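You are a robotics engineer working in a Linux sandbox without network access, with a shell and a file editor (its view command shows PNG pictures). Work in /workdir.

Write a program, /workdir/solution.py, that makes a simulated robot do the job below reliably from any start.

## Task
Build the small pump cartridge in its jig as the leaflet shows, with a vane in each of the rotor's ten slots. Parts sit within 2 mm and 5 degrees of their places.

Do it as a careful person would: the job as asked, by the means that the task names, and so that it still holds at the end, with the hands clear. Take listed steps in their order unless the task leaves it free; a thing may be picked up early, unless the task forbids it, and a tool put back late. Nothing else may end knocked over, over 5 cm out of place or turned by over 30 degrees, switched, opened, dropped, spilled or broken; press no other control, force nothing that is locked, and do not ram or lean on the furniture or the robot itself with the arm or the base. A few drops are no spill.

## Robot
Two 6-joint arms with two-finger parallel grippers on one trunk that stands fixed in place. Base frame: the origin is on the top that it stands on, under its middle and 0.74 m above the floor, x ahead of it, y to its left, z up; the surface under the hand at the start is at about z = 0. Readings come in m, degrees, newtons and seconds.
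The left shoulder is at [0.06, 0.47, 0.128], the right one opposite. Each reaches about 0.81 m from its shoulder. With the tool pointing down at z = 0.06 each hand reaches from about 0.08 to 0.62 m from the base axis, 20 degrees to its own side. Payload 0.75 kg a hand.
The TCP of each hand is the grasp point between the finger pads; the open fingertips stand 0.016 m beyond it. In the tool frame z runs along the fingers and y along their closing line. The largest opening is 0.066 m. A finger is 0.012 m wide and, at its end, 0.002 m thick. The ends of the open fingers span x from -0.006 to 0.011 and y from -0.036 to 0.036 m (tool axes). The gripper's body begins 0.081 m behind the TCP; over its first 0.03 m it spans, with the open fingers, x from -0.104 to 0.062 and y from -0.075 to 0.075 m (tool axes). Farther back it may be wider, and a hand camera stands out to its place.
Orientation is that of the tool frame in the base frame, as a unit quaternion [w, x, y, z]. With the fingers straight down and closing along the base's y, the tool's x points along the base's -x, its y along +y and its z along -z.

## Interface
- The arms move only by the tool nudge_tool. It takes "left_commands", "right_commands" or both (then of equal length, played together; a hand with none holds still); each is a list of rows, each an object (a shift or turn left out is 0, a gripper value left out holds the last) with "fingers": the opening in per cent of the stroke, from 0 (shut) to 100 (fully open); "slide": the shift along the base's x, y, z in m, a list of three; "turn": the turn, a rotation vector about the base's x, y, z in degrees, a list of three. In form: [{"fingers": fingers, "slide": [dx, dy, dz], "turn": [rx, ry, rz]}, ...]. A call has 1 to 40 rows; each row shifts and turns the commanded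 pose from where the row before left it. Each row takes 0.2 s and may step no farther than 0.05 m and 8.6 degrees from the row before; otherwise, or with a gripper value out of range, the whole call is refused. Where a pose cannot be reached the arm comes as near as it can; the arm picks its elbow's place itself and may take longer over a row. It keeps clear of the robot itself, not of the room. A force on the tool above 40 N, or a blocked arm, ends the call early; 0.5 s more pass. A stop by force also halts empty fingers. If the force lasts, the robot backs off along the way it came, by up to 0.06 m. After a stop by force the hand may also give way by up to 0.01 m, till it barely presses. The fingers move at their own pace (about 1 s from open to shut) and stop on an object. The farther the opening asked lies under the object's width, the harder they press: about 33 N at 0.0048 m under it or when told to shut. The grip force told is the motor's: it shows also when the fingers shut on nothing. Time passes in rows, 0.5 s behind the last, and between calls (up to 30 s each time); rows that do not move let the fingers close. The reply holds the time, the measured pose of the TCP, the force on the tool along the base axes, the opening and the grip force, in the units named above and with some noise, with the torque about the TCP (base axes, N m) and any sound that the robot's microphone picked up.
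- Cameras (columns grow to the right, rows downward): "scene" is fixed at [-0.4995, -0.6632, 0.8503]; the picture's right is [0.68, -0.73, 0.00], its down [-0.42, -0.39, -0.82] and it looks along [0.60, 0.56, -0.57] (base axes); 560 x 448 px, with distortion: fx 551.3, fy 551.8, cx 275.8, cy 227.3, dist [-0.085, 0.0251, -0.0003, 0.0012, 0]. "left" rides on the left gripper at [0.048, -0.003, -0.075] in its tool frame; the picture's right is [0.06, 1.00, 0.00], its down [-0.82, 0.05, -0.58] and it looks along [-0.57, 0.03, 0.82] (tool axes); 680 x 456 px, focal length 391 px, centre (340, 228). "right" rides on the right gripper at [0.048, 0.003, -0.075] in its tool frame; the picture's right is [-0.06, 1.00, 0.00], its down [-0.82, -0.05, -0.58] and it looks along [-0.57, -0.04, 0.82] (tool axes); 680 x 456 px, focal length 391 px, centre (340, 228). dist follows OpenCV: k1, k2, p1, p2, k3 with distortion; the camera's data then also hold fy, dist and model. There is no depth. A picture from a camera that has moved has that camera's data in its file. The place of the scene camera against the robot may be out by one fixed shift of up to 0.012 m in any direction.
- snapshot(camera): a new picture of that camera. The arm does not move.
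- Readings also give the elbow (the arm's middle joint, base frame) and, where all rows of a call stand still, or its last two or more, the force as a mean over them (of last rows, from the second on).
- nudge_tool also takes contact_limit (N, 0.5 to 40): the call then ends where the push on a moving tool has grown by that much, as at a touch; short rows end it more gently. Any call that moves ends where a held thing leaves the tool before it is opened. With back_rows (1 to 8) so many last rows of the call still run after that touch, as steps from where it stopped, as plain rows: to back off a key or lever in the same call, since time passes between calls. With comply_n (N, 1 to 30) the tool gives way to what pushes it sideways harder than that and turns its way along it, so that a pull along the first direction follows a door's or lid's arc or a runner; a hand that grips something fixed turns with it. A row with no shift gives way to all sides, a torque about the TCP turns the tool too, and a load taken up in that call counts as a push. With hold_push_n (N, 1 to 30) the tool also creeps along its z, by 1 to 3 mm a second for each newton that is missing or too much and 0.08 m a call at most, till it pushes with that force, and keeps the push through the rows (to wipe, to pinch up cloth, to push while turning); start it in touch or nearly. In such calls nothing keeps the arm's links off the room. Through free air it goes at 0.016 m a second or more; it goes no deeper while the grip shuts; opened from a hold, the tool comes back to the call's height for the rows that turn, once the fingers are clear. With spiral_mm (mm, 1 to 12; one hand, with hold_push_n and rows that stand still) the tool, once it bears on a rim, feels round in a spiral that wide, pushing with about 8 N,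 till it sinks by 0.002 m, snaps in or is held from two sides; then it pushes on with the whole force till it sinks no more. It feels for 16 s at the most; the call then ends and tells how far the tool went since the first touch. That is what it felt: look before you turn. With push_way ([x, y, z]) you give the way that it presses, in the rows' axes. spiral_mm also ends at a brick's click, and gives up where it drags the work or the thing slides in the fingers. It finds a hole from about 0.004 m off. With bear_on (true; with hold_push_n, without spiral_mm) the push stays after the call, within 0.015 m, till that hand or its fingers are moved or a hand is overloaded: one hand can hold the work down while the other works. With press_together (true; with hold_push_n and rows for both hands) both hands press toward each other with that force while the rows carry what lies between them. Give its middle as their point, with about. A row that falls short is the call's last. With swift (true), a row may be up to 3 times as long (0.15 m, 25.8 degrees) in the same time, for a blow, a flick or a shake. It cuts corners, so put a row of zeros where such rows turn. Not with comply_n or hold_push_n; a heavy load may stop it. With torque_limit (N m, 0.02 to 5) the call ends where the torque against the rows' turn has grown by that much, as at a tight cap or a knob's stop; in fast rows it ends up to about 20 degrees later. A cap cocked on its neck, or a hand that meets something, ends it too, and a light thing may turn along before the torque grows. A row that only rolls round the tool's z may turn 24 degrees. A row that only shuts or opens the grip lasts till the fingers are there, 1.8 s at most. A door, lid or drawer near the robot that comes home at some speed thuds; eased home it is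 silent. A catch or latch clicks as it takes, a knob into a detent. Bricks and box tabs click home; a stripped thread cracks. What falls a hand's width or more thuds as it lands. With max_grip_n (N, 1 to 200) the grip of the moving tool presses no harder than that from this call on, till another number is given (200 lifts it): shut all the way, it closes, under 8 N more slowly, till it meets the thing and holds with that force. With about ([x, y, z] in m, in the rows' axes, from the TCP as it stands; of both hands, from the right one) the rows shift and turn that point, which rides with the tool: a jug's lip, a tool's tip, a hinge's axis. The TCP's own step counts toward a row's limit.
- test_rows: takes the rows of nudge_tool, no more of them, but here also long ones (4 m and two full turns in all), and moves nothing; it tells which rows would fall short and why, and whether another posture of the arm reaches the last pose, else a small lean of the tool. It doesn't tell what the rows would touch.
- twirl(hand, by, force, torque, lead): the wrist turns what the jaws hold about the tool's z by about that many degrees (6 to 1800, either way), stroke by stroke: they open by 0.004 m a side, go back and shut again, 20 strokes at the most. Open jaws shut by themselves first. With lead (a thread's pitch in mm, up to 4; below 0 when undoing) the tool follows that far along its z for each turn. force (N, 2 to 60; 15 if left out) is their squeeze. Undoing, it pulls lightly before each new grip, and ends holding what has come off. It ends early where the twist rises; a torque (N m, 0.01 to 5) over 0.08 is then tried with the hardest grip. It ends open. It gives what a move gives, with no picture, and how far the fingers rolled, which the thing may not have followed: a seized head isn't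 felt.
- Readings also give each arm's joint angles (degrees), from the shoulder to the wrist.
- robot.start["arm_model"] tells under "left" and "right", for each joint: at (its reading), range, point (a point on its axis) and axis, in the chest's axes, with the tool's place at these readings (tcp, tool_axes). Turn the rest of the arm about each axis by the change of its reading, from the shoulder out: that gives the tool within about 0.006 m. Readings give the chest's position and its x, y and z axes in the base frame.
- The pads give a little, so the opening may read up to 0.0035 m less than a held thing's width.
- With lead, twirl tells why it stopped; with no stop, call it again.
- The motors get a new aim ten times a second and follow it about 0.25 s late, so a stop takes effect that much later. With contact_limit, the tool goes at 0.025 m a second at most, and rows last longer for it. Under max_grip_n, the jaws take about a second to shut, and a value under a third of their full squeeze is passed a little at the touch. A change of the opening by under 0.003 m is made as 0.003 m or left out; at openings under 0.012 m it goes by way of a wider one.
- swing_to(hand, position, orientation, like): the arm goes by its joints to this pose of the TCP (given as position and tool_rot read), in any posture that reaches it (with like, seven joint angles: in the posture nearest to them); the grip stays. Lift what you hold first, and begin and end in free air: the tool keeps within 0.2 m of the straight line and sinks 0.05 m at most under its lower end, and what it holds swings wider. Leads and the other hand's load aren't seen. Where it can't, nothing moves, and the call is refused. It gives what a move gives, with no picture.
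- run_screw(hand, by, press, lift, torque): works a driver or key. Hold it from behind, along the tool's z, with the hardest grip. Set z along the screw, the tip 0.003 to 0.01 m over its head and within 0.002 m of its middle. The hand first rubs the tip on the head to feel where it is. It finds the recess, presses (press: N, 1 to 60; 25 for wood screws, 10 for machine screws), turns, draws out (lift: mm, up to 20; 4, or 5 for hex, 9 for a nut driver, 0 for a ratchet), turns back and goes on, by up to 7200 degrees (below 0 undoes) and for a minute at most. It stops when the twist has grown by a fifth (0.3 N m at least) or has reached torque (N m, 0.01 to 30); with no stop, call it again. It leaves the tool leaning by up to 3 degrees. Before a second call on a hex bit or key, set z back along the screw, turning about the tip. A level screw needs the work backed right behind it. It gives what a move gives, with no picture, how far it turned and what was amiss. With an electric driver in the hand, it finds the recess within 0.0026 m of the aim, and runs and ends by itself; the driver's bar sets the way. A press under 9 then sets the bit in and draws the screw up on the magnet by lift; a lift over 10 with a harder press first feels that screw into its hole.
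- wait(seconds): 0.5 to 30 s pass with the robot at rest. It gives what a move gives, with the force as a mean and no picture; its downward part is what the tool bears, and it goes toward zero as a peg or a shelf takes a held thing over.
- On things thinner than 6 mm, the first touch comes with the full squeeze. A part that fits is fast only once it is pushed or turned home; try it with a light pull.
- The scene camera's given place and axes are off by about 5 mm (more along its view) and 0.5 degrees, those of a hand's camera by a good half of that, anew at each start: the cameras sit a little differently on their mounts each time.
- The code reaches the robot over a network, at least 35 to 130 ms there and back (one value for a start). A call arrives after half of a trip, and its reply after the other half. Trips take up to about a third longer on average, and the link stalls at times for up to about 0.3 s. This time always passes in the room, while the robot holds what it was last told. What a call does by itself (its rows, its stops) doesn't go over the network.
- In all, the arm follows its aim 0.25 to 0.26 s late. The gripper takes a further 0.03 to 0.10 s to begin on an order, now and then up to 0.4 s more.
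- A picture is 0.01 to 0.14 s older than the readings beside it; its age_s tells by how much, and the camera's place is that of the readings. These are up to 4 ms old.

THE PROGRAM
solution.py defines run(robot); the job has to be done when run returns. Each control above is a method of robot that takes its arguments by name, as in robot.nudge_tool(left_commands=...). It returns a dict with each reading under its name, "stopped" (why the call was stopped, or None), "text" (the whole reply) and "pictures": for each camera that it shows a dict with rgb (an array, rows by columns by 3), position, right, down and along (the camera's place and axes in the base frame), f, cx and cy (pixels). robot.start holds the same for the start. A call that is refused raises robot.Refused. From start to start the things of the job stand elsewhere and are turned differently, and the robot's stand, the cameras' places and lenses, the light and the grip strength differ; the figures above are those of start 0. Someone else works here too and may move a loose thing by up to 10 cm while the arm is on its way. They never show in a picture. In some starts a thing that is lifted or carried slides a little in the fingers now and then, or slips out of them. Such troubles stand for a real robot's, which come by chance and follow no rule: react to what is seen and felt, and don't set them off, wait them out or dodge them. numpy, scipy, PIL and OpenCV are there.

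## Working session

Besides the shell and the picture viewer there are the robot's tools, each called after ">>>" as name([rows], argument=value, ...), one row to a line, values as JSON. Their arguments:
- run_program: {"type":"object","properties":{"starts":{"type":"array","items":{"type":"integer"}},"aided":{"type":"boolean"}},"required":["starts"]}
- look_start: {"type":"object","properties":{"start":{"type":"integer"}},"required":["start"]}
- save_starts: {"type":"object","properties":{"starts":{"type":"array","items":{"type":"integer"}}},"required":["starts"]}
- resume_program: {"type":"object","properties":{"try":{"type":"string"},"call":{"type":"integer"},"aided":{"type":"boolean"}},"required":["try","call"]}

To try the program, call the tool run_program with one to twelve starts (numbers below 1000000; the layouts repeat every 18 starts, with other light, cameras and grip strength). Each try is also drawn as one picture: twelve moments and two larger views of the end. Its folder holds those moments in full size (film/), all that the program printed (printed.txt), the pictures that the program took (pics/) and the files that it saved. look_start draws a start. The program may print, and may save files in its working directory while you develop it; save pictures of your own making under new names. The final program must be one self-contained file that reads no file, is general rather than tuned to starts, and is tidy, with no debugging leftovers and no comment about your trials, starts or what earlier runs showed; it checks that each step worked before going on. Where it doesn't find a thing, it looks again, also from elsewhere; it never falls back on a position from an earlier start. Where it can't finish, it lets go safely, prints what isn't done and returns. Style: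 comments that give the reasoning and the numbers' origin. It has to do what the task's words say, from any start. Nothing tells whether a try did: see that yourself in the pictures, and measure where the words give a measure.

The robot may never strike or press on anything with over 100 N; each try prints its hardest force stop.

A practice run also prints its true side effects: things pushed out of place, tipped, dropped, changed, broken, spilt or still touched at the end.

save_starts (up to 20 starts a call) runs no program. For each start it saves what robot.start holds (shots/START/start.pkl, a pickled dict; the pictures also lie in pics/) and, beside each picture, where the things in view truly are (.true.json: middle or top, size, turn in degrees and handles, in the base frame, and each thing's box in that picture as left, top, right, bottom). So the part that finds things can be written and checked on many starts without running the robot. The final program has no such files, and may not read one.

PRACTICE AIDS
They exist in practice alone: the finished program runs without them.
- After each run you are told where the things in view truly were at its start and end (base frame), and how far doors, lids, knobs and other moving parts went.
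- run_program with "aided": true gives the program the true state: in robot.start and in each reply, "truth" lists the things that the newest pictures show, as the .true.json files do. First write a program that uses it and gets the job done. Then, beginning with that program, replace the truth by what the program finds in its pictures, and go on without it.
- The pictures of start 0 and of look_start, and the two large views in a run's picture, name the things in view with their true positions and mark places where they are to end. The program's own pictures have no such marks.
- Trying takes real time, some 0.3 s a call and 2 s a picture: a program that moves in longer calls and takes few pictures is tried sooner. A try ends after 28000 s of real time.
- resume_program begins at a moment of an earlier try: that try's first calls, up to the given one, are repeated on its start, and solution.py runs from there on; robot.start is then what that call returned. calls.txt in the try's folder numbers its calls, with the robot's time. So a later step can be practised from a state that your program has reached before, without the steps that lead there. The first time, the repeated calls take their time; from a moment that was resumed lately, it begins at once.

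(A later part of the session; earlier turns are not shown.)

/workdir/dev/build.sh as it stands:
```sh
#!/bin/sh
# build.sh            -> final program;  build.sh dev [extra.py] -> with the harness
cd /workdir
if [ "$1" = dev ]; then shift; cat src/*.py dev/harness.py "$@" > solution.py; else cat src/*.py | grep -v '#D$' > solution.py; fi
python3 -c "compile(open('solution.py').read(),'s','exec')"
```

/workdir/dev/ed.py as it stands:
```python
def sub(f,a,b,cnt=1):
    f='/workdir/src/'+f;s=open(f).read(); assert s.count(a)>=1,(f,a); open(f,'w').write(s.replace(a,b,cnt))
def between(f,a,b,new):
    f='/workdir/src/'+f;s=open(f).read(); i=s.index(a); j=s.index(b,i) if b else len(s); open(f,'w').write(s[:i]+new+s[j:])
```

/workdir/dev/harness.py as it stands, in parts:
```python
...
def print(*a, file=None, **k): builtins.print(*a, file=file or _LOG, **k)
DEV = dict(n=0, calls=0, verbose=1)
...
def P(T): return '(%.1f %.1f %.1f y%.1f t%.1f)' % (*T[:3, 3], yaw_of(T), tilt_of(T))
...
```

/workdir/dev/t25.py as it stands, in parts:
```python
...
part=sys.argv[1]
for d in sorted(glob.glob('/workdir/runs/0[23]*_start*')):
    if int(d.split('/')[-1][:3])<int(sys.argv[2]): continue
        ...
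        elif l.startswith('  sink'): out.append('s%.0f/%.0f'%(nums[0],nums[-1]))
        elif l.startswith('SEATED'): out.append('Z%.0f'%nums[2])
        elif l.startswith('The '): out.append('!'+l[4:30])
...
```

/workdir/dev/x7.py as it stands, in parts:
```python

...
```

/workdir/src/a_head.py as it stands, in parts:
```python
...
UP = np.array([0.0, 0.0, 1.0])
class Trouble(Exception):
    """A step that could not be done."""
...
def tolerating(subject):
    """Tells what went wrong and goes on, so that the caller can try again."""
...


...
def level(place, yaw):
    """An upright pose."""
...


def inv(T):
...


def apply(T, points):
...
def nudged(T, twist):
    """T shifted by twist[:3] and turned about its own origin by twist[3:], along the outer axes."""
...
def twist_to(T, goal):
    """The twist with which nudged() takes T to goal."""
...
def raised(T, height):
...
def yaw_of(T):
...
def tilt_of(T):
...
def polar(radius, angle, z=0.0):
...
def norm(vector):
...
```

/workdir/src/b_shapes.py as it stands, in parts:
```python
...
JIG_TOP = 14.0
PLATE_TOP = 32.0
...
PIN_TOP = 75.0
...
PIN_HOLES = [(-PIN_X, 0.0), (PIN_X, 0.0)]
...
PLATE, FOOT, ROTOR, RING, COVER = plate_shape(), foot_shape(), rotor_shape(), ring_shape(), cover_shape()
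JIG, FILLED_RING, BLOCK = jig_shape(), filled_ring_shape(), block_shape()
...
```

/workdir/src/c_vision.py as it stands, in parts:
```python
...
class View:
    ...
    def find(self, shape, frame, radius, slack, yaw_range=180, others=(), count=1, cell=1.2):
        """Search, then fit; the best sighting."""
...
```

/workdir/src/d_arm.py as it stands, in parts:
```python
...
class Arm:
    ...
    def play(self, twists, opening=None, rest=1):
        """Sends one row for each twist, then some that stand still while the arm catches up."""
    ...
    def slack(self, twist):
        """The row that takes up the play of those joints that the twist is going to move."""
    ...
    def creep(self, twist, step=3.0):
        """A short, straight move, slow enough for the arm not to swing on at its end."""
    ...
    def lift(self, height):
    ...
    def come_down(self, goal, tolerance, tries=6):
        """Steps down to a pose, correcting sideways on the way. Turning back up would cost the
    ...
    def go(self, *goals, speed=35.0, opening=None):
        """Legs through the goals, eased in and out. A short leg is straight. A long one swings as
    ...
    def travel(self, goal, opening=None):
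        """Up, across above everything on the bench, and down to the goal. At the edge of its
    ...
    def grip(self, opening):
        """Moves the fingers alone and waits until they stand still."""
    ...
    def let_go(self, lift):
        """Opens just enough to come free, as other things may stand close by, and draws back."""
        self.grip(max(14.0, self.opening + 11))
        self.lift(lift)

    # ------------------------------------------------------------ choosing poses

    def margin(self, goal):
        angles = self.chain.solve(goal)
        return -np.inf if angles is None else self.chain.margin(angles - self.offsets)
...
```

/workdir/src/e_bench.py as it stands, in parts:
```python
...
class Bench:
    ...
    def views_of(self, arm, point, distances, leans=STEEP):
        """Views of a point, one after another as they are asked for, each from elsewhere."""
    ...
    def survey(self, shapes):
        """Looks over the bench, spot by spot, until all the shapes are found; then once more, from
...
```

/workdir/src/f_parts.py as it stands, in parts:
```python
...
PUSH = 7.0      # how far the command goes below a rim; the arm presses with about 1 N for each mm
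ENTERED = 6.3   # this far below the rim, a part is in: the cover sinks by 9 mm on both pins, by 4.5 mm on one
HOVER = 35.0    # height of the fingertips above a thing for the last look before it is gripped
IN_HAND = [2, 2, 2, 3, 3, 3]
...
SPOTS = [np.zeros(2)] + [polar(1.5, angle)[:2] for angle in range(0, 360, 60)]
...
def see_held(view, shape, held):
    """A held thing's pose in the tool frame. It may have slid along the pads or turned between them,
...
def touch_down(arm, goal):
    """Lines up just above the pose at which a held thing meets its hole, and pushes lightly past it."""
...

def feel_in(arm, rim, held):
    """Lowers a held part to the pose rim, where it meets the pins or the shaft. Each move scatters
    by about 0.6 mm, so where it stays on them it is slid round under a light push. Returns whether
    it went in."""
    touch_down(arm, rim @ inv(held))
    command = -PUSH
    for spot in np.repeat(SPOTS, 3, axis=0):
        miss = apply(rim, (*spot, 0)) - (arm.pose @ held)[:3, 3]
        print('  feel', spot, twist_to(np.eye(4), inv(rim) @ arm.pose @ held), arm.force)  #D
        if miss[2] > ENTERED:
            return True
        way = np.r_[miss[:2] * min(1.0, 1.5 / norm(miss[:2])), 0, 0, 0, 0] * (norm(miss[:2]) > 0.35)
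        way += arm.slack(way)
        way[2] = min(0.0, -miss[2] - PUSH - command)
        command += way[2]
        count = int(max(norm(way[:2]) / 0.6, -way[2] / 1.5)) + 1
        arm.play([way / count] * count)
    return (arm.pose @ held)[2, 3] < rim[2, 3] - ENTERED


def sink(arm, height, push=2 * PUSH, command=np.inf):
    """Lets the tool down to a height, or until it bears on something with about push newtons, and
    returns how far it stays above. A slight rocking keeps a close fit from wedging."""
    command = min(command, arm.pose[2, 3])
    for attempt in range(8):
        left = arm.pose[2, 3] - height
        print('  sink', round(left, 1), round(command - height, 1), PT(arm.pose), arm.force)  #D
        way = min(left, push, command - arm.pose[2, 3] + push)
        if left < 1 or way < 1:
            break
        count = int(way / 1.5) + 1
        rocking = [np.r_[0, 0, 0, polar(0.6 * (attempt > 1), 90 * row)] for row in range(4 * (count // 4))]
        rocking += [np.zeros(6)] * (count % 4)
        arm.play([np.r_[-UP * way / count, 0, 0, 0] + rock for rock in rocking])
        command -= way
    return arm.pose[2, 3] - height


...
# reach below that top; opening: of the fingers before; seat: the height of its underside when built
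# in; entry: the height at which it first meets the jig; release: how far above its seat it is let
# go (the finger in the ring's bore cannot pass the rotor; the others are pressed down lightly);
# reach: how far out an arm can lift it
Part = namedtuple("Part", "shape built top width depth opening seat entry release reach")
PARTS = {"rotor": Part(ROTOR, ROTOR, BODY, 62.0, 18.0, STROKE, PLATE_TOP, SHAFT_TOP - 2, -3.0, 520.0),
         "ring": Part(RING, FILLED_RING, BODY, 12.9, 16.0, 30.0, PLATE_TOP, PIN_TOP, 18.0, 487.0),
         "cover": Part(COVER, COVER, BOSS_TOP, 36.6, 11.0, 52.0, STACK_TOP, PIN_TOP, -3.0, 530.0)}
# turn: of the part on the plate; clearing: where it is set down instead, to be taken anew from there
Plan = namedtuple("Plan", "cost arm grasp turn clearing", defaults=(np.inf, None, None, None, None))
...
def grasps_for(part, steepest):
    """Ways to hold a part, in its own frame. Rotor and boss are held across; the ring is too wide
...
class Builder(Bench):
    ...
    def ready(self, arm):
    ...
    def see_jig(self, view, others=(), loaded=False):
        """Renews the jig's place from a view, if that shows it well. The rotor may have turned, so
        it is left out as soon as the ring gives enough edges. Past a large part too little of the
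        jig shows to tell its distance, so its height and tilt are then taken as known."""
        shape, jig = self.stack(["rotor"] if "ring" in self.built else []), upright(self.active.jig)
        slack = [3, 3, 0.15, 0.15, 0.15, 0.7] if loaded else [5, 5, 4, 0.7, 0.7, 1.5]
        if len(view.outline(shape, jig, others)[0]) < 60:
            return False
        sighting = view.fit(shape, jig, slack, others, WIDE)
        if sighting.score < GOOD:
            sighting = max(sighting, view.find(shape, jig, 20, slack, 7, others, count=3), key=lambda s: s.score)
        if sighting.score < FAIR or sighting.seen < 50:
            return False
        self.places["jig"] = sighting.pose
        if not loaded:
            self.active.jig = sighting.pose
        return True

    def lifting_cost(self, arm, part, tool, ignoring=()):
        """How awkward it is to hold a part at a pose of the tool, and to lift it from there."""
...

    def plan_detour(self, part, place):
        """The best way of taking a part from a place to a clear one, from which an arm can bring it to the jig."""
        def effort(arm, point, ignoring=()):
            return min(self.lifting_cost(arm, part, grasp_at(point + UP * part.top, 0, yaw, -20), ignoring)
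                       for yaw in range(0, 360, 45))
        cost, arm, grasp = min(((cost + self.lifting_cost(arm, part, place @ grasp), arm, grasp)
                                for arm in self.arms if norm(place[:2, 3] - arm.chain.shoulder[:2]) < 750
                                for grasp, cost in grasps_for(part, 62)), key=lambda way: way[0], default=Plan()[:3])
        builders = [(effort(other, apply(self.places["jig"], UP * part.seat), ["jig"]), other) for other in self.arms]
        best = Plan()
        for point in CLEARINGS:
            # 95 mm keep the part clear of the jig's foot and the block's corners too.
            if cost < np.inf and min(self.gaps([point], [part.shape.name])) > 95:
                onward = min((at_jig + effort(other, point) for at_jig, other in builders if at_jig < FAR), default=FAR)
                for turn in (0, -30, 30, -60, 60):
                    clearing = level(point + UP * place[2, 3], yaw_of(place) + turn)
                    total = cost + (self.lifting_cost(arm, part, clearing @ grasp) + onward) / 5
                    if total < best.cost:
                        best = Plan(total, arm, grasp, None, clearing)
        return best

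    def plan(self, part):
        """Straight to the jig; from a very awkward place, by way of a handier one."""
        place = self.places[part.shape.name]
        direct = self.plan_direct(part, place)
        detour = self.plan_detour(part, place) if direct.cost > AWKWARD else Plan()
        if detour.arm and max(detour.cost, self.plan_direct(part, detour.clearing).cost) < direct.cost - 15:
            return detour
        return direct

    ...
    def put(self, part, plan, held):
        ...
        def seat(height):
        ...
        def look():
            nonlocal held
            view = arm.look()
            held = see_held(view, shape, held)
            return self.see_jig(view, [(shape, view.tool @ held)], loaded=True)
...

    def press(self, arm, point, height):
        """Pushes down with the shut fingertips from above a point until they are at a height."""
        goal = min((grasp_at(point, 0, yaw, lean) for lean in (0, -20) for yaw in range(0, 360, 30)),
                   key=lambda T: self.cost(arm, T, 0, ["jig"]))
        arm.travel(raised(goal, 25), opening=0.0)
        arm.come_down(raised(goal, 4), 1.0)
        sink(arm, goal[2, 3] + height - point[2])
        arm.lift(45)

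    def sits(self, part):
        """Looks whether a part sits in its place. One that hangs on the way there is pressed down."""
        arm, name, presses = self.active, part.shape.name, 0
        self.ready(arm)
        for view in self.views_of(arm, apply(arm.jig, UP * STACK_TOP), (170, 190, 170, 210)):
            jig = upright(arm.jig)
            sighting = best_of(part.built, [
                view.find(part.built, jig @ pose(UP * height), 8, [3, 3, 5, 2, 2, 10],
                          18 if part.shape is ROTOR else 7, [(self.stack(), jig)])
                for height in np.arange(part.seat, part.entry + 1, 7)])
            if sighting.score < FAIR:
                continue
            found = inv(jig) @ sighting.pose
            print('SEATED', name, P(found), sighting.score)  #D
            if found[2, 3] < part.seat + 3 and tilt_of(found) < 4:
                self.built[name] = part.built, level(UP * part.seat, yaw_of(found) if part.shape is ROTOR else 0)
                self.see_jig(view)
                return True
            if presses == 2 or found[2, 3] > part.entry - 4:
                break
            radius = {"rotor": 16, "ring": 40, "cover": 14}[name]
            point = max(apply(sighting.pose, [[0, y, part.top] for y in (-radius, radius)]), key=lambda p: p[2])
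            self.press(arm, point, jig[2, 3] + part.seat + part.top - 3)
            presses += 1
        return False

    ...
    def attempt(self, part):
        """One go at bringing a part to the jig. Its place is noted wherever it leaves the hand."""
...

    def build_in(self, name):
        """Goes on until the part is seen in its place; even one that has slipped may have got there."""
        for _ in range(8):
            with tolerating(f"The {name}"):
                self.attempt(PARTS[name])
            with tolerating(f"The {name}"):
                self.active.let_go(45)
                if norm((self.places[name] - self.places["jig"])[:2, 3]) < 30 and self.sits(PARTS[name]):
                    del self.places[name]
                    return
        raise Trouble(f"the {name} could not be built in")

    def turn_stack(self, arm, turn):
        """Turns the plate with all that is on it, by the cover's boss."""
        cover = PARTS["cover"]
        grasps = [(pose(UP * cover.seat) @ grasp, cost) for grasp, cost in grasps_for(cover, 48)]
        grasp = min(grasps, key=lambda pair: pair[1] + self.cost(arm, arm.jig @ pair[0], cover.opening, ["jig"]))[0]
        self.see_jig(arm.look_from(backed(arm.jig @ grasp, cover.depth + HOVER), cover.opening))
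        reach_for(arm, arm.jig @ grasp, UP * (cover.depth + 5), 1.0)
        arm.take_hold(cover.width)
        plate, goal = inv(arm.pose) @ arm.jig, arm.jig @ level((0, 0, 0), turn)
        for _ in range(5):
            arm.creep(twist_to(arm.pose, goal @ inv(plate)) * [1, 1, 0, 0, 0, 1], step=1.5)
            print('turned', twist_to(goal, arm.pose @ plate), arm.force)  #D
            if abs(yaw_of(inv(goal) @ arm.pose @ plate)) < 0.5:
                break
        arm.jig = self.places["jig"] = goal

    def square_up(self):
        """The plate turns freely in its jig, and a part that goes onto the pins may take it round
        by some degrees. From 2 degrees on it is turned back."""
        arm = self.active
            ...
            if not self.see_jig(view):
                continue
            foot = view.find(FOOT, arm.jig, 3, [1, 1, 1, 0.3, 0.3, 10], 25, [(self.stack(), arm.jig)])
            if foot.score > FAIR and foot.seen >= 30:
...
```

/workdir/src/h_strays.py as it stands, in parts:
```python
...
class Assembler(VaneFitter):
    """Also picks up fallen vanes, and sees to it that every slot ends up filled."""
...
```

```bash
cd /workdir/dev && cp -r ../src ../old/src_039 && cat > e.py <<'E'
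from ed import *
f='f_parts.py'
sub(f,'''ENTERED = 6.3   # this far below the rim, a part is in: the cover sinks by 9 mm on both pins, by 4.5 mm on one
''','''ENTERED = 6.3   # on one pin alone, a part tilts by 5 degrees or more and its middle sinks by about 4.5 mm
''')
between(f,'def feel_in(','def sink(','''def feel_in(arm, rim, held, depth):
    """Lowers a held part to the pose rim, where it meets the pins or the shaft, and on to a depth.
    Each move scatters by about 0.6 mm, so where it stays on them it is slid round under a light push."""
    touch_down(arm, rim @ inv(held))
    command = -PUSH
    for spot in np.repeat(SPOTS, 3, axis=0):
        miss = apply(rim, (*spot, 0)) - (arm.pose @ held)[:3, 3]
        print('  feel', spot, twist_to(np.eye(4), inv(rim) @ arm.pose @ held), arm.force)  #D
        if miss[2] > depth:
            break
        way = np.r_[miss[:2] * min(1.0, 1.5 / norm(miss[:2])), 0, 0, 0, 0] * (norm(miss[:2]) > 0.35)
        way += arm.slack(way)
        way[2] = min(0.0, -miss[2] - PUSH - command)
        command += way[2]
        count = int(max(norm(way[:2]) / 0.6, -way[2] / 1.5)) + 1
        arm.play([way / count] * count)


''')
between(f,'        view = arm.look()\n        asides','    def press(','''
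        def goes_in():
            """It may give way in the fingers, so only a look tells whether it has followed the hand down."""
            nonlocal held
            feel_in(arm, seat(part.entry), held, min(10.0, 0.7 * (part.entry - part.seat)))
            held = see_held(arm.look(), shape, held)
            reached = inv(seat(part.entry)) @ arm.pose @ held
            print('REACHED', P(reached))  #D
            if reached[2, 3] < -ENTERED and tilt_of(reached) < 3.5:
                return True
            # Lifted as it is, a part that hangs askew on one pin would lock; so it is set level on the way.
            arm.creep(twist_to(arm.pose, seat(part.entry + 12) @ inv(held)), step=1.5)
            return False
        view = arm.look()
        asides = sorted((nudged(seat(PIN_TOP + 25) @ inv(held), np.r_[polar(far, angle), 0, 0, 0])
                         for far in (45, 70, 100) for angle in range(0, 360, 30)), key=blindness)
        arm.lift(45)
        for aside in asides[:5]:
            try:
                arm.travel(aside)
                seen = look()
                arm.go(seat(PIN_TOP + 22) @ inv(held), speed=15)
                arm.come_down(seat(part.entry + 10) @ inv(held), 1.5, tries=2)
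                if (look() or seen) and goes_in():
                    # Pushed at one side, the ring may bind on the pins; let go, it slides on by itself.
                    sink(arm, (seat(part.seat + part.release) @ inv(held))[2, 3], PUSH if shape is RING else 2 * PUSH)
                    return
            except Halt:
                arm.play([])
            arm.lift(PIN_TOP + 20 - (arm.pose @ held)[2, 3])
        raise Trouble("it does not go in")

''')
sub(f,'found[2, 3] > part.entry - 4','found[2, 3] > part.entry - ENTERED')
sub(f,'view.find(shape, jig, 20, slack, 7, others, count=3), key=lambda s: s.score)','view.find(shape, jig, 20, slack, 7 if loaded else 16, others, count=3),\n                           key=lambda s: s.score)')
sub(f,'''        cost, arm, grasp = min(((cost + self.lifting_cost(arm, part, place @ grasp), arm, grasp)
                                for arm in self.arms if norm(place[:2, 3] - arm.chain.shoulder[:2]) < 750
                                for grasp, cost in grasps_for(part, 62)), key=lambda way: way[0], default=Plan()[:3])
''','''        # A ring that hangs on a pin comes free only if it is taken at its low side.
        ways = [(cost + 8 * place[2, :2] @ grasp[:2, 3] + self.lifting_cost(arm, part, place @ grasp, bed), arm, grasp)
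                for arm in self.arms if norm(place[:2, 3] - arm.chain.shoulder[:2]) < 750
                for grasp, cost in grasps_for(part, 62)]
        cost, arm, grasp = min(ways, key=lambda way: way[0], default=Plan()[:3])
''')
sub(f,'level(point + UP * place[2, 3], yaw_of(place) + turn)','level(point + UP * self.places["jig"][2, 3], yaw_of(place) + turn)')
sub(f,'def plan_detour(self, part, place):','def plan_detour(self, part, place, bed=()):')
sub(f,'''        """Straight to the jig; from a very awkward place, by way of a handier one."""
        place = self.places[part.shape.name]
''','''        """Straight to the jig; from a very awkward place, or from where it lies askew on the jig,
        by way of a handier one."""
        place = self.places[part.shape.name]
        if place[2, 3] > JIG_TOP:
            return self.plan_detour(part, place, ["jig"])
''')
between(f,'    def build_in(','    def turn_stack','''    def build_in(self, name):
        """Goes on until the part is seen in its place; even one that has slipped may have got there."""
        for _ in range(12):
            with tolerating(f"The {name}"):
                self.attempt(PARTS[name])
            with tolerating(f"The {name}"):
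                self.active.let_go(45)
                if norm((self.places[name] - self.places["jig"])[:2, 3]) < 30 and self.sits(PARTS[name]):
                    del self.places[name]
                    return
                self.ready(self.active)   # a part that missed its place may have taken the plate round
                any(map(self.see_jig, self.views_of(self.active, apply(self.active.jig, UP * PLATE_TOP), (200, 220))))
        raise Trouble(f"the {name} could not be built in")

''')
sub(f,'[1, 1, 1, 0.3, 0.3, 10], 25,','[1, 1, 1, 0.3, 0.3, 10], 45,')
E
python3 e.py; sed -n '/def set_down/,/def build_in/p' ../src/f_parts.py
```

```text
    def set_down(self, arm, goal, push=2 * PUSH):
        """Sets a held thing down at a pose of the tool, or failing that where the hand is."""
        try:
            arm.travel(raised(goal, 30))
            arm.come_down(raised(goal, 15), 0.6)
        finally:
            while arm.pose[2, 3] > goal[2, 3] + 30 and sink(arm, arm.pose[2, 3] - 25) < 10:
                pass
            sink(arm, goal[2, 3] - 2, push)

    def attempt(self, part):
        """One go at bringing a part to the jig. Its place is noted wherever it leaves the hand."""
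        plan, held = self.take(part)
        arm, source = plan.arm, plan.arm.pose
        try:
            if plan.clearing is None:
                self.put(part, plan, held)
            else:
                arm.lift(45)
                self.set_down(arm, plan.clearing @ plan.grasp)
        except Trouble:
            if arm.holding:
                arm.shunned.append(source)
                self.set_down(arm, source)
            raise
        finally:
            self.places[part.shape.name] = at_height(upright(arm.pose @ held), 0)

    def build_in(self, name):
```

```bash
cd /workdir/dev && cat > e.py <<'E'
from ed import *
f='f_parts.py'
sub(f,'def plan_detour(self, part, place, bed=()):','def plan_detour(self, part, place):')
sub(f,'place @ grasp, bed)','place @ grasp)')
sub(f,'self.plan_detour(part, place, ["jig"])','self.plan_detour(part, place)')
E
python3 e.py; cat > x12.py <<'E'

def run(robot):
    """large parts only (no vanes)"""
    b=Assembler(robot);DEV['b']=b
    try:
        DEV['verbose']=0
        b.survey([JIG,ROTOR,RING,COVER,BLOCK]);print({k:P(v) for k,v in b.places.items() if 'base' not in k})
        DEV['verbose']=1
        for name in PARTS:
            try: b.build_in(name)
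            except Trouble as e: print('The end:',e);break
        else: b.square_up()
        print('DONE time',b.active.reply['time_s'],time.process_time())
    except Exception:
        print(traceback.format_exc())
E
sh build.sh dev dev/x12.py
```

```text
(no output)
```

>>> run_program(starts=[102,83,55,88,73,100,67,74])

```text
start 102: the program ran to its end; ended at 281 s after 183 calls; force stops 0; side effects: none; picture: runs/040_start102/film.png
truly, at the start (base frame, m): slotted rotor middle [0.263, 0.272, 0.017], turned 156.0 degrees; small cam ring middle [0.093, 0.148, 0.017], turned 167.0 degrees; inlet cover middle [0.387, 0.082, 0.014], turned -99.0 degrees; small vane middle [0.257, -0.024, 0.021], turned -31.0 degrees; small vane middle [0.241, -0.05, 0.021], turned -31.0 degrees; small vane middle [0.226, -0.076, 0.021], turned -31.0 degrees; small vane middle [0.21, -0.101, 0.021], turned -31.0 degrees; small vane middle [0.194, -0.127, 0.021], turned -31.0 degrees; small vane middle [0.289, -0.044, 0.021], turned -31.0 degrees; small vane middle [0.274, -0.07, 0.021], turned -31.0 degrees; small vane middle [0.258, -0.095, 0.021], turned -31.0 degrees; small vane middle [0.242, -0.121, 0.021], turned -31.0 degrees; small vane middle [0.227, -0.147, 0.021], turned -31.0 degrees; vane block middle [0.242, -0.086, 0.008], turned -121.0 degrees; outlet plate middle [0.27, 0.15, 0.041], turned -90.0 degrees; leaflet middle [0.584, 0.142, 0.133], turned -84.0 degrees
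truly, at the end (base frame, m): small cam ring middle [0.27, 0.15, 0.049], turned 91.0 degrees; inlet cover middle [0.27, 0.15, 0.08], turned -89.0 degrees; small vane middle [0.257, -0.024, 0.021], turned -31.0 degrees; small vane middle [0.241, -0.05, 0.021], turned -31.0 degrees; small vane middle [0.226, -0.076, 0.021], turned -31.0 degrees; small vane middle [0.21, -0.101, 0.021], turned -31.0 degrees; small vane middle [0.194, -0.127, 0.021], turned -31.0 degrees; small vane middle [0.289, -0.044, 0.021], turned -31.0 degrees; small vane middle [0.274, -0.07, 0.021], turned -31.0 degrees; small vane middle [0.258, -0.095, 0.021], turned -31.0 degrees; small vane middle [0.242, -0.121, 0.021], turned -31.0 degrees; small vane middle [0.227, -0.147, 0.021], turned -31.0 degrees; outlet plate middle [0.27, 0.15, 0.041], turned -89.0 degrees; vane block middle [0.242, -0.086, 0.008], turned -121.0 degrees; leaflet middle [0.584, 0.142, 0.133], turned -84.0 degrees; box of nitrile gloves middle [0.62, -0.38, 0.033], turned -98.0 degrees

start 83: the program ran to its end; ended at 377 s after 229 calls; force stops 1, the hardest at 40 N; side effects: none; picture: runs/040_start83/film.png
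truly, at the start (base frame, m): slotted rotor middle [0.195, 0.345, 0.017], turned -82.0 degrees; small cam ring middle [0.302, 0.509, 0.017], turned 72.0 degrees; inlet cover middle [0.417, 0.143, 0.014], turned 173.0 degrees; small vane middle [0.219, 0.046, 0.021], turned -3.0 degrees; small vane middle [0.218, 0.016, 0.021], turned -3.0 degrees; small vane middle [0.216, -0.014, 0.021], turned -3.0 degrees; small vane middle [0.214, -0.044, 0.021], turned -3.0 degrees; small vane middle [0.213, -0.073, 0.021], turned -3.0 degrees; small vane middle [0.257, 0.044, 0.021], turned -3.0 degrees; small vane middle [0.256, 0.014, 0.021], turned -3.0 degrees; small vane middle [0.254, -0.016, 0.021], turned -3.0 degrees; small vane middle [0.252, -0.046, 0.021], turned -3.0 degrees; small vane middle [0.251, -0.076, 0.021], turned -3.0 degrees; vane block middle [0.235, -0.015, 0.008], turned -93.0 degrees; outlet plate middle [0.27, 0.15, 0.041], turned -90.0 degrees; leaflet middle [0.586, 0.065, 0.133], turned -89.0 degrees
truly, at the end (base frame, m): small cam ring middle [0.27, 0.15, 0.049], turned -90.0 degrees; inlet cover middle [0.27, 0.15, 0.08], turned -90.0 degrees; small vane middle [0.219, 0.046, 0.021], turned -3.0 degrees; small vane middle [0.218, 0.016, 0.021], turned -3.0 degrees; small vane middle [0.216, -0.014, 0.021], turned -3.0 degrees; small vane middle [0.214, -0.044, 0.021], turned -3.0 degrees; small vane middle [0.213, -0.073, 0.021], turned -3.0 degrees; small vane middle [0.257, 0.044, 0.021], turned -3.0 degrees; small vane middle [0.256, 0.014, 0.021], turned -3.0 degrees; small vane middle [0.254, -0.016, 0.021], turned -3.0 degrees; small vane middle [0.252, -0.046, 0.021], turned -3.0 degrees; small vane middle [0.251, -0.076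, 0.021], turned -3.0 degrees; outlet plate middle [0.27, 0.15, 0.041], turned -90.0 degrees; vane block middle [0.235, -0.015, 0.008], turned -93.0 degrees; leaflet middle [0.586, 0.065, 0.133], turned -89.0 degrees; box of nitrile gloves middle [0.62, -0.38, 0.033], turned -98.0 degrees

start 55: the program ran to its end; ended at 253 s after 158 calls; force stops 0; side effects: none; picture: runs/040_start55/film.png
truly, at the start (base frame, m): slotted rotor middle [0.461, 0.345, 0.017], turned -161.0 degrees; small cam ring middle [0.206, 0.384, 0.017], turned 45.0 degrees; inlet cover middle [0.397, 0.178, 0.014], turned 62.0 degrees; small vane middle [0.114, 0.05, 0.021], turned -4.0 degrees; small vane middle [0.112, 0.02, 0.021], turned -4.0 degrees; small vane middle [0.108, -0.04, 0.021], turned -4.0 degrees; small vane middle [0.152, 0.047, 0.021], turned -4.0 degrees; small vane middle [0.15, 0.017, 0.021], turned -4.0 degrees; small vane middle [0.148, -0.013, 0.021], turned -4.0 degrees; small vane middle [0.143, -0.073, 0.021], turned -4.0 degrees; outlet plate middle [0.27, 0.05, 0.041], turned -90.0 degrees; vane block middle [0.129, -0.011, 0.008], turned -94.0 degrees; leaflet middle [0.605, -0.026, 0.133], turned -91.0 degrees
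truly, at the end (base frame, m): small cam ring middle [0.27, 0.05, 0.049], turned 90.0 degrees; inlet cover middle [0.27, 0.05, 0.08], turned -90.0 degrees; small vane middle [0.114, 0.05, 0.021], turned -4.0 degrees; small vane middle [0.112, 0.02, 0.021], turned -4.0 degrees; small vane middle [0.108, -0.04, 0.021], turned -4.0 degrees; small vane middle [0.152, 0.047, 0.021], turned -4.0 degrees; small vane middle [0.15, 0.017, 0.021], turned -4.0 degrees; small vane middle [0.148, -0.013, 0.021], turned -4.0 degrees; small vane middle [0.143, -0.073, 0.021], turned -4.0 degrees; outlet plate middle [0.27, 0.05, 0.041], turned -90.0 degrees; vane block middle [0.129, -0.011, 0.008], turned -94.0 degrees; leaflet middle [0.605, -0.026, 0.133], turned -91.0 degrees; box of nitrile gloves middle [0.62, -0.48, 0.033], turned -98.0 degrees

start 88: the program ran to its end; ended at 385 s after 242 calls; force stops 0; side effects: none; picture: runs/040_start88/film.png
truly, at the start (base frame, m): slotted rotor middle [0.309, 0.013, 0.017], turned 10.0 degrees; small cam ring middle [0.293, 0.378, 0.017], turned -160.0 degrees; inlet cover middle [0.26, 0.134, 0.014], turned -101.0 degrees; small vane middle [0.054, -0.092, 0.021], turned 6.0 degrees; small vane middle [0.057, -0.122, 0.021], turned 6.0 degrees; small vane middle [0.06, -0.152, 0.021], turned 6.0 degrees; small vane middle [0.064, -0.182, 0.021], turned 6.0 degrees; small vane middle [0.067, -0.211, 0.021], turned 6.0 degrees; small vane middle [0.092, -0.088, 0.021], turned 6.0 degrees; small vane middle [0.095, -0.118, 0.021], turned 6.0 degrees; small vane middle [0.098, -0.148, 0.021], turned 6.0 degrees; small vane middle [0.101, -0.178, 0.021], turned 6.0 degrees; small vane middle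 [0.104, -0.207, 0.021], turned 6.0 degrees; lid middle [0.52, 0.56, 0.153], turned -80.0 degrees; penetrating oil can middle [0.52, 0.56, 0.081], turned -80.0 degrees; vane block middle [0.079, -0.15, 0.008], turned -84.0 degrees
truly, at the end (base frame, m): small cam ring middle [0.17, 0.0, 0.049], turned 88.0 degrees; inlet cover middle [0.17, 0.0, 0.08], turned -92.0 degrees; small vane middle [0.054, -0.092, 0.021], turned 6.0 degrees; small vane middle [0.057, -0.122, 0.021], turned 6.0 degrees; small vane middle [0.06, -0.152, 0.021], turned 6.0 degrees; small vane middle [0.064, -0.182, 0.021], turned 6.0 degrees; small vane middle [0.067, -0.211, 0.021], turned 6.0 degrees; small vane middle [0.092, -0.088, 0.021], turned 6.0 degrees; small vane middle [0.095, -0.118, 0.021], turned 6.0 degrees; small vane middle [0.098, -0.148, 0.021], turned 6.0 degrees; small vane middle [0.101, -0.178, 0.021], turned 6.0 degrees; small vane middle [0.104, -0.207, 0.021], turned 6.0 degrees; outlet plate middle [0.17, 0.0, 0.041], turned -92.0 degrees; vane block middle [0.079, -0.15, 0.008], turned -84.0 degrees; leaflet middle [0.484, -0.061, 0.133], turned -90.0 degrees; box of nitrile gloves middle [0.52, -0.53, 0.033], turned -98.0 degrees

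start 73: the program ran to its end; ended at 264 s after 163 calls; force stops 0; side effects: none; picture: runs/040_start73/film.png
truly, at the start (base frame, m): slotted rotor middle [0.461, 0.345, 0.017], turned -161.0 degrees; small cam ring middle [0.206, 0.384, 0.017], turned 45.0 degrees; inlet cover middle [0.397, 0.178, 0.014], turned 62.0 degrees; small vane middle [0.114, 0.05, 0.021], turned -4.0 degrees; small vane middle [0.112, 0.02, 0.021], turned -4.0 degrees; small vane middle [0.11, -0.01, 0.021], turned -4.0 degrees; small vane middle [0.108, -0.04, 0.021], turned -4.0 degrees; small vane middle [0.105, -0.07, 0.021], turned -4.0 degrees; small vane middle [0.152, 0.047, 0.021], turned -4.0 degrees; small vane middle [0.15, 0.017, 0.021], turned -4.0 degrees; small vane middle [0.148, -0.013, 0.021], turned -4.0 degrees; small vane middle [0.146, -0.043, 0.021], turned -4.0 degrees; small vane middle [0.143, -0.073, 0.021], turned -4.0 degrees; outlet plate middle [0.27, 0.05, 0.041], turned -90.0 degrees; vane block middle [0.129, -0.011, 0.008], turned -94.0 degrees; leaflet middle [0.605, -0.026, 0.133], turned -91.0 degrees
truly, at the end (base frame, m): small cam ring middle [0.27, 0.05, 0.049], turned 89.0 degrees; inlet cover middle [0.27, 0.05, 0.08], turned -91.0 degrees; small vane middle [0.114, 0.05, 0.021], turned -4.0 degrees; small vane middle [0.112, 0.02, 0.021], turned -4.0 degrees; small vane middle [0.11, -0.01, 0.021], turned -4.0 degrees; small vane middle [0.108, -0.04, 0.021], turned -4.0 degrees; small vane middle [0.105, -0.07, 0.021], turned -4.0 degrees; small vane middle [0.152, 0.047, 0.021], turned -4.0 degrees; small vane middle [0.15, 0.017, 0.021], turned -4.0 degrees; small vane middle [0.148, -0.013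, 0.021], turned -4.0 degrees; small vane middle [0.146, -0.043, 0.021], turned -4.0 degrees; small vane middle [0.143, -0.073, 0.021], turned -4.0 degrees; outlet plate middle [0.27, 0.05, 0.041], turned -91.0 degrees; vane block middle [0.129, -0.011, 0.008], turned -94.0 degrees; leaflet middle [0.605, -0.026, 0.133], turned -91.0 degrees; box of nitrile gloves middle [0.62, -0.48, 0.033], turned -98.0 degrees

start 100: the program ran to its end; ended at 540 s after 300 calls; force stops 0; side effects: none; picture: runs/040_start100/film.png
truly, at the start (base frame, m): slotted rotor middle [0.317, -0.075, 0.017], turned -81.0 degrees; small cam ring middle [0.065, 0.143, 0.017], turned -80.0 degrees; inlet cover middle [0.348, 0.116, 0.014], turned 25.0 degrees; small vane middle [0.11, -0.166, 0.021], turned -20.0 degrees; small vane middle [0.1, -0.194, 0.021], turned -20.0 degrees; small vane middle [0.09, -0.222, 0.021], turned -20.0 degrees; small vane middle [0.08, -0.251, 0.021], turned -20.0 degrees; small vane middle [0.07, -0.279, 0.021], turned -20.0 degrees; small vane middle [0.146, -0.179, 0.021], turned -20.0 degrees; small vane middle [0.136, -0.207, 0.021], turned -20.0 degrees; small vane middle [0.126, -0.235, 0.021], turned -20.0 degrees; small vane middle [0.116, -0.263, 0.021], turned -20.0 degrees; small vane middle [0.106, -0.292, 0.021], turned -20.0 degrees; lid middle [0.57, 0.51, 0.153], turned -80.0 degrees; penetrating oil can middle [0.57, 0.51, 0.081], turned -80.0 degrees; leaflet middle [0.515, -0.228, 0.133], turned -85.0 degrees
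truly, at the end (base frame, m): small cam ring middle [0.22, -0.05, 0.049], turned 89.0 degrees; inlet cover middle [0.22, -0.05, 0.08], turned -91.0 degrees; small vane middle [0.11, -0.166, 0.021], turned -20.0 degrees; small vane middle [0.1, -0.194, 0.021], turned -20.0 degrees; small vane middle [0.09, -0.222, 0.021], turned -20.0 degrees; small vane middle [0.08, -0.251, 0.021], turned -20.0 degrees; small vane middle [0.07, -0.279, 0.021], turned -20.0 degrees; small vane middle [0.146, -0.179, 0.021], turned -20.0 degrees; small vane middle [0.136, -0.207, 0.021], turned -20.0 degrees; small vane middle [0.126, -0.235, 0.021], turned -20.0 degrees; small vane middle [0.116, -0.263, 0.021], turned -20.0 degrees; small vane middle [0.106, -0.292, 0.021], turned -20.0 degrees; outlet plate middle [0.22, -0.05, 0.041], turned -91.0 degrees; vane block middle [0.108, -0.229, 0.008], turned -110.0 degrees; leaflet middle [0.515, -0.228, 0.133], turned -85.0 degrees; box of nitrile gloves middle [0.57, -0.58, 0.033], turned -98.0 degrees

start 67: the program ran to its end; ended at 330 s after 205 calls; force stops 0; side effects: none; picture: runs/040_start67/film.png
truly, at the start (base frame, m): slotted rotor middle [0.091, 0.081, 0.017], turned -116.0 degrees; small cam ring middle [0.251, 0.24, 0.017], turned 156.0 degrees; inlet cover middle [0.457, 0.316, 0.014], turned -124.0 degrees; lid middle [0.62, 0.61, 0.153], turned -80.0 degrees; penetrating oil can middle [0.62, 0.61, 0.081], turned -80.0 degrees; vane block middle [0.26, -0.174, 0.008], turned -91.0 degrees; leaflet middle [0.496, -0.128, 0.133], turned -97.0 degrees; box of nitrile gloves middle [0.62, -0.48, 0.033], turned -98.0 degrees
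truly, at the end (base frame, m): small cam ring middle [0.27, 0.05, 0.049], turned 91.0 degrees; inlet cover middle [0.27, 0.05, 0.08], turned 91.0 degrees; small vane middle [0.242, -0.114, 0.021], turned -1.0 degrees; small vane middle [0.242, -0.144, 0.021], turned -1.0 degrees; small vane middle [0.241, -0.174, 0.021], turned -1.0 degrees; small vane middle [0.241, -0.204, 0.021], turned -1.0 degrees; small vane middle [0.24, -0.234, 0.021], turned -1.0 degrees; small vane middle [0.28, -0.115, 0.021], turned -1.0 degrees; small vane middle [0.279, -0.175, 0.021], turned -1.0 degrees; small vane middle [0.279, -0.205, 0.021], turned -1.0 degrees; small vane middle [0.278, -0.235, 0.021], turned -1.0 degrees; outlet plate middle [0.27, 0.05, 0.041], turned -89.0 degrees; vane block middle [0.26, -0.174, 0.008], turned -91.0 degrees; leaflet middle [0.496, -0.128, 0.133], turned -97.0 degrees; box of nitrile gloves middle [0.62, -0.48, 0.033], turned -98.0 degrees

start 74: the program ran to its end; ended at 271 s after 175 calls; force stops 0; side effects: none; picture: runs/040_start74/film.png
truly, at the start (base frame, m): slotted rotor middle [0.063, 0.178, 0.017], turned 92.0 degrees; small cam ring middle [0.438, 0.478, 0.017], turned 107.0 degrees; inlet cover middle [0.279, 0.34, 0.014], turned -89.0 degrees; small vane middle [0.29, 0.046, 0.021], turned -1.0 degrees; small vane middle [0.289, 0.016, 0.021], turned -1.0 degrees; small vane middle [0.289, -0.014, 0.021], turned -1.0 degrees; small vane middle [0.288, -0.044, 0.021], turned -1.0 degrees; small vane middle [0.287, -0.074, 0.021], turned -1.0 degrees; small vane middle [0.328, 0.045, 0.021], turned -1.0 degrees; small vane middle [0.327, 0.015, 0.021], turned -1.0 degrees; small vane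 middle [0.327, -0.015, 0.021], turned -1.0 degrees; small vane middle [0.326, -0.045, 0.021], turned -1.0 degrees; small vane middle [0.325, -0.075, 0.021], turned -1.0 degrees; vane block middle [0.308, -0.015, 0.008], turned -91.0 degrees; outlet plate middle [0.27, 0.15, 0.041], turned -90.0 degrees; leaflet middle [0.525, 0.127, 0.133], turned -105.0 degrees
truly, at the end (base frame, m): small cam ring middle [0.27, 0.15, 0.049], turned 89.0 degrees; inlet cover middle [0.27, 0.15, 0.08], turned -91.0 degrees; small vane middle [0.328, 0.045, 0.021], turned -1.0 degrees; small vane middle [0.327, 0.015, 0.021], turned -1.0 degrees; small vane middle [0.327, -0.015, 0.021], turned -1.0 degrees; outlet plate middle [0.27, 0.15, 0.041], turned -91.0 degrees; vane block middle [0.308, -0.015, 0.008], turned -91.0 degrees; leaflet middle [0.525, 0.127, 0.133], turned -105.0 degrees; box of nitrile gloves middle [0.62, -0.38, 0.033], turned -98.0 degrees
```

```bash
cd /workdir/dev; sed -i "s/0\[23\]\*_start/0*_start/; s/        elif l.startswith('SEATED')/        elif l.startswith('REACHED'): out.append('R(%.1f t%.1f)'%(nums[2],nums[4]))\n        elif l.startswith('SEATED')/; s/\[:260\]/[:420]/" t25.py; for p in rotor ring cover; do python3 t25.py $p 40; done; grep -h '!!' ../runs/040*/log.txt | cut -c1-200
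```

```text
040:100 P(l0) | 7.3/-2 14.9/0 R(-15.2 t0.7) s27/-0 s13/1 s1/5 s1/9 s1/11 s1/13 s1/15 Z33
040:102 P(l0) | 8.1/-3 15.1/-2 R(-15.3 t0.2) s27/-2 s13/-2 s2/8 s2/11 s1/15 s1/17 s1/19 s1/20 Z32
040:55 P(l18) | 2.5/-0 11.9/-3 R(-12.0 t1.7) s30/-4 s22/-0 s19/4 s17/7 s16/9 Z32
040:67 P(l40) | 5.5/-2 9.6/-1 13.3/-2 R(-13.5 t0.2) s28/-2 s15/-2 s2/-2 s2/1 s2/4 s2/6 s1/8 s1/9 Z33
040:73 P(l18) | 6.9/-2 15.6/-3 R(-15.8 t1.3) s26/-3 s15/-1 s5/1 s1/5 s1/7 s1/11 Z31
040:74 P(l32) | 7.1/-2 16.3/-4 R(-16.4 t1.0) s26/-3 s14/-1 s2/-2 s1/2 s1/6 s1/8 s1/11 s1/13 Z32
040:83 P(l0) | 6.0/-2 11.7/-2 R(-11.9 t0.5) s30/-2 s16/-2 s2/3 s2/7 s2/9 s1/12 s1/14 s1/16 Z32
040:88 P(l25) | 6.7/-3 14.5/-2 R(-14.8 t1.0) s27/-3 s15/-2 s4/-2 s2/3 s2/6 s2/12 s1/12 s1/12 Z32
040:100 P(l40) s16/-4 s9/1 s7/10 s7/11 P(l32) | 1.5/6 1.2/5 1.3/8 3.9/-3 5.5/-3 6.7/-2 7.5/-0 7.8/4 7.8/2 7.8/-1 7.8/-4 8.2/-2 8.6/-2 8.8/0 8.9/2 8.9/-2 8.8/0 8.8/-1 8.8/-1 9.1/-1 9.0/-4 R(-9.0 t4.5) !ring: it slipped out of th Z32
040:102 P(l25) | 2.5/-2 3.2/-4 5.7/-6 5.8/-3 6.0/-1 6.4/-3 6.6/-2 10.6/-1 R(-8.5 t4.0) | 4.0/8 11.4/-4 R(-10.3 t2.5) s13/-3 s9/2 s9/13 Z31
040:55 P(l0) | 4.9/-5 7.3/-5 11.2/-6 R(-11.9 t1.7) s12/-5 s8/-1 s8/6 Z31
040:67 P(l0) | 3.4/2 4.6/10 4.8/11 4.9/10 5.0/10 5.0/6 5.0/4 8.1/-3 10.1/-2 R(-9.5 t3.9) | 7.2/-3 16.4/-4 R(-16.5 t1.0) s8/-6 s4/-4 s2/4 s2/6 Z31
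040:73 P(l0) | 4.9/4 10.7/-2 R(-11.5 t1.4) s13/-2 s7/-3 s-1/-4 Z31
040:74 P(l0) | 3.9/9 4.6/13 7.4/8 12.6/-3 R(-12.1 t2.2) s11/-4 s10/8 s9/15 Z31
040:83 P(l0) | 5.7/-3 14.7/-5 R(-15.3 t0.7) s10/-5 s6/-1 s5/3 s5/6 Z31
040:88 P(l-10) | 4.4/-4 14.9/-5 R(-15.5 t1.0) s9/-6 s6/-3 s5/3 Z31
040:100 P(l25) | 2.1/6 9.2/-2 R(-9.4 t0.6) s3/1 s3/5 s2/9 s2/11 s2/14 s2/14 s2/14 Z66
040:102 P(l-10) | 5.8/-4 10.1/6 R(-9.5 t0.6) s2/5 s2/11 s2/17 s2/19 s1/20 s1/20 s1/21 Z67
040:55 P(l-10) | 6.8/-2 R(-7.2 t0.9) s5/-3 s2/2 s2/6 s2/10 s2/14 s2/15 s2/18 s2/18 Z65
040:67 P(l18) | 6.1/-2 9.8/4 R(-10.0 t0.1) s2/5 s2/7 s2/11 s2/13 s2/15 s1/16 s1/16 s1/19 Z65
040:73 P(l-10) | 5.2/5 5.7/13 5.7/14 5.8/12 5.8/12 8.2/7 R(-8.2 t1.8) s4/8 s2/8 s1/11 s1/12 s1/15 s1/16 s0/16 Z66
040:74 P(l0) | 8.1/-3 R(-8.2 t1.4) s4/-1 s3/4 s3/14 s3/15 s3/22 s1/20 s0/20 Z66
040:83 P(l18) !cover: it slipped out of t P(l-10) | 3.4/6 8.9/9 R(-9.0 t0.4) s3/9 s3/12 s3/16 s3/20 s3/21 s2/23 s1/24 !cover: stopped in row 1 (l P(l0) !cover: it slipped out of t Z66
040:88 P(l18) | 3.8/8 3.9/9 4.0/11 4.0/7 4.1/7 4.1/7 4.1/6 4.1/10 4.1/11 4.1/10 6.4/3 R(-6.8 t2.3) s5/3 s4/8 s3/15 s3/18 s3/21 Z66
 !! t396.1 left stopped in row 5 (left hand): the held thing left the tool; the commanded pose is now the measured one {} (168.7 -39.2 133.2)
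 !! t257.5 left stopped in row 9 (left hand): the held thing left the tool; the commanded pose is now the measured one {} (420.0 157.6 72.4)
 !! t331.7 left stopped in row 1 (left hand): the force on the tool passed its limit at 40 N (the readings are from after the stop); the commanded pose is now the measured one {} (275.9 153.7 96.3)
 !! t367.6 left stopped in row 7 (left hand): the held thing left the tool; the commanded pose is now the measured one {} (275.9 155.4 131.6)
```

```bash
cd /workdir && grep -n 't32[0-9]\|t33[0-9]' runs/040_start83/moves.txt | cut -c1-120; grep -v '^ v' runs/040_start83/log.txt | tail -32 | cut -c1-130; grep -v '^ v' runs/040_start55/log.txt | head -16 | cut -c1-130
```

```text
162:162 t321.6 l (274.3 152.8 105.6) F[ 2. -2.  6.] w37.2 g30 sent 7 [  0.9   0.3 -12.5   0.3   0.3   0.1]  
163:163 t323.0 l (273.5 154.6 100.1) F[ 1. -3.  9.] w37.2 g30 sent 3 [-0.   1.  -3.4 -1.2 -0.8 -0.2]  
164:164 t323.8 l (273.5 154.6 100.1) F[ 1. -3.  9.] w37.2 g30 sent 0   
165:165 t325.1 l (273.4 154.6 100.0) F[ 0. -0. 12.] w37.2 g30 sent 2 [ 0.  0. -3.  0.  0.  0.]  
166:166 t326.3 l (273.4 154.6 100.0) F[ 0.  1. 16.] w37.2 g30 sent 2 [ 0.   0.  -2.9  0.   0.   0. ]  
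167:167 t327.5 l (273.4 154.6 100.0) F[-2.  2. 20.] w37.2 g31 sent 2 [ 0.   0.  -2.9  0.   0.   0. ]  
168:168 t328.7 l (273.4 154.7 99.8) F[-2.  4. 21.] w37.2 g30 sent 2 [ 0.   0.  -2.8  0.   0.   0. ]  
169:169 t329.9 l (273.3 154.3 98.7) F[-4.  7. 23.] w37.2 g30 sent 2 [ 0.   0.  -2.7  0.   0.   0. ]  
170:170 t330.9 l (273.5 154.0 97.8) F[-4.  5. 24.] w37.2 g30 sent 1 [ 0.   0.  -1.1  0.   0.   0. ]  
171:171 t331.7 l (275.9 153.7 96.3) F[ 2. -2. -1.] w44.6 g0 sent 0  op48.2 
172:172 t339.7 l (256.8 170.5 151.1) F[-0. -1. -5.] w66.0 g0 sent 4 [-17.1  17.8  62.2   3.3   2.3  16.1] op66.0 
  sink 4.8 -1.9 (274.6 199.6 90.8) [1.7 0.2 6.3]
SEATED ring (-0.4 -0.1 31.3 y-0.6 t1.2) 0.6111399167500285
PLAN cover 45.68323396210249 left 180 None lean 18.000000000000007
at grasp [ 0.14 -0.14 -0.54  0.3  -0.    0.29]
 !! t257.5 left stopped in row 9 (left hand): the held thing left the tool; the commanded pose is now the measured one {} (420.0 1
The cover: it slipped out of the fingers.
PLAN cover 45.09335336722271 left 180 None lean -10.000000000000005
at grasp [-0.03  1.05 -0.17  0.22 -0.21  0.02]
held [ 0.84  0.47 -0.32 -0.26  0.66  1.97]
held [ 0.19 -0.    0.25  0.06 -0.38  0.14]
  entry [-0.38 -0.46  1.45  0.04 -0.11 -0.03]
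  feel [0. 0.] [-0.35  1.46 -3.38  0.44 -0.02 -1.25] [ 2.4 -1.9  5.7]
  feel [0. 0.] [ 0.39 -0.03 -8.95  1.01  0.12 -1.04] [ 0.9 -2.8  9.1]
held [ 0.01 -0.72 -0.04 -1.4  -0.06  0.98]
REACHED (0.4 -0.8 -9.0 y-0.1 t0.4)
  sink 3.0 3.0 (273.5 154.6 100.1) [ 1.1 -3.   9.2]
  sink 2.9 0.0 (273.4 154.6 100.0) [ 0.4 -0.4 12.4]
  sink 2.9 -2.9 (273.4 154.6 100.0) [ 0.4  0.6 15.9]
  sink 2.8 -5.8 (273.4 154.6 100.0) [-2.1  2.4 19.5]
  sink 2.7 -8.6 (273.4 154.7 99.8) [-2.   3.8 21.4]
  sink 1.6 -11.3 (273.3 154.3 98.7) [-4.5  7.1 23.4]
  sink 0.7 -12.4 (273.5 154.0 97.8) [-3.7  4.6 23.6]
 !! t331.7 left stopped in row 1 (left hand): the force on the tool passed its limit at 40 N (the readings are from after the stop
The cover: stopped in row 1 (left hand): the force on the tool passed its limit at 40 N (the readings are from after the stop); th
askew (272.1 159.8 69.1 y1.3 t0.8) 0.6876881234794704 306
PLAN cover 29.34290243719626 left None (180.0 280.0 2.6 y1.3 t0.0) lean 7.016709298534876e-15
at grasp [-0.02 -0.19 -0.16  0.06  0.07  0.12]
 !! t367.6 left stopped in row 7 (left hand): the held thing left the tool; the commanded pose is now the measured one {} (275.9 1
The cover: it slipped out of the fingers.
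SEATED cover (0.5 -0.1 66.2 y0.7 t0.6) 0.7017143471822437
SQUARE -0.1
DONE time 376.6 44.671073953
{'mast': '(0.0 0.0 0.0 y0.0 t0.0)', 'jig': '(252.6 41.5 2.5 y-4.5 t0.0)', 'cover': '(389.6 159.4 -6.0 y-32.0 t0.0)', 'block': '(10
PLAN rotor 76.03826113081476 left 342.0 None lean 18.000000000000007
at grasp [ 0.22 -0.82  0.16 -0.01  0.04 -0.27]
held [-0.68 -0.78  1.41 -0.47  1.64  0.24]
held [ 0.01 -0.01 -0.05 -0.01  0.02 -0.35]
  entry [-0.52  0.75  0.6   0.05  0.25  0.22]
  feel [0. 0.] [ 2.07 -0.13 -2.5  -0.3  -0.41 -0.  ] [ 0.5 -1.8 -0.3]
  feel [0. 0.] [  2.26  -0.84 -11.94  -1.2   -1.12  -0.13] [ 2.6 -7.7 -2.7]
held [ 0.02  0.03  0.01  0.05  0.01 -0.02]
REACHED (2.3 -0.9 -12.0 y-0.3 t1.7)
  sink 30.0 30.0 (274.4 53.4 92.9) [ 3.5 -7.5 -3.9]
  sink 22.2 16.0 (274.5 53.4 85.1) [ 1.6 -2.7 -0.3]
  sink 18.9 8.2 (274.9 53.4 81.8) [0.3 1.7 4.3]
  sink 16.9 4.9 (274.7 53.3 79.9) [ 0.  -1.4  7.1]
  sink 16.2 2.9 (275.0 53.3 79.2) [-0.2 -0.5  9.2]
SEATED rotor (-0.2 0.4 32.3 y-17.8 t1.5) 0.7274110383315776
```

```bash
cd /workdir/dev && cat > e.py <<'E'
from ed import *
f='f_parts.py'
sub(f,'''ENTERED = 6.3   # on one pin alone, a part tilts by 5 degrees or more and its middle sinks by about 4.5 mm
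''','')
sub(f,'''            reached = inv(seat(part.entry)) @ arm.pose @ held
            print('REACHED', P(reached))  #D
            if reached[2, 3] < -ENTERED and tilt_of(reached) < 3.5:
''','''            print('REACHED', P(inv(seat(part.entry)) @ arm.pose @ held))  #D
            if has_entered(inv(seat(part.entry)) @ arm.pose @ held):
''')
sub(f,'''def sink(arm''','''def has_entered(T):
    """Whether a part, posed against the rim, is below it at both pins. Heights are good to 2 mm."""
    return apply(T, [(x, y, 0) for x, y in PIN_HOLES])[:, 2].max() < -3.5


def sink(arm''')
sub(f,'found[2, 3] > part.entry - ENTERED','not has_entered(raised(found, -part.entry))')
sub(f,'SHAFT_TOP - 2, -3.0,','SHAFT_TOP - 2, -0.5,')
sub(f,'STACK_TOP, PIN_TOP, -3.0,','STACK_TOP, PIN_TOP, -0.5,')
sub(f,'''how far above its seat it is let
# go (the finger in the ring's bore cannot pass the rotor; the others are pressed down lightly);
# reach: how far out an arm can lift it''','''how far above its seat it is let
# go (the finger in the ring's bore cannot pass the rotor); reach: how far out an arm can lift it''')
sub('d_arm.py','''        """Opens just enough to come free, as other things may stand close by, and draws back."""
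        self.grip(max(14.0, self.opening + 11))
''','''        """Opens just enough to come free, as other things may stand close by, and draws back.
        A hand that was pressing may jolt as it opens; the stop that follows takes the push away."""
        opening = max(14.0, self.opening + 11)
        try:
            self.grip(opening)
        except Halt:
            self.grip(opening)
''')
E
python3 e.py; sh build.sh dev dev/x7.py
```

```text
(no output)
```

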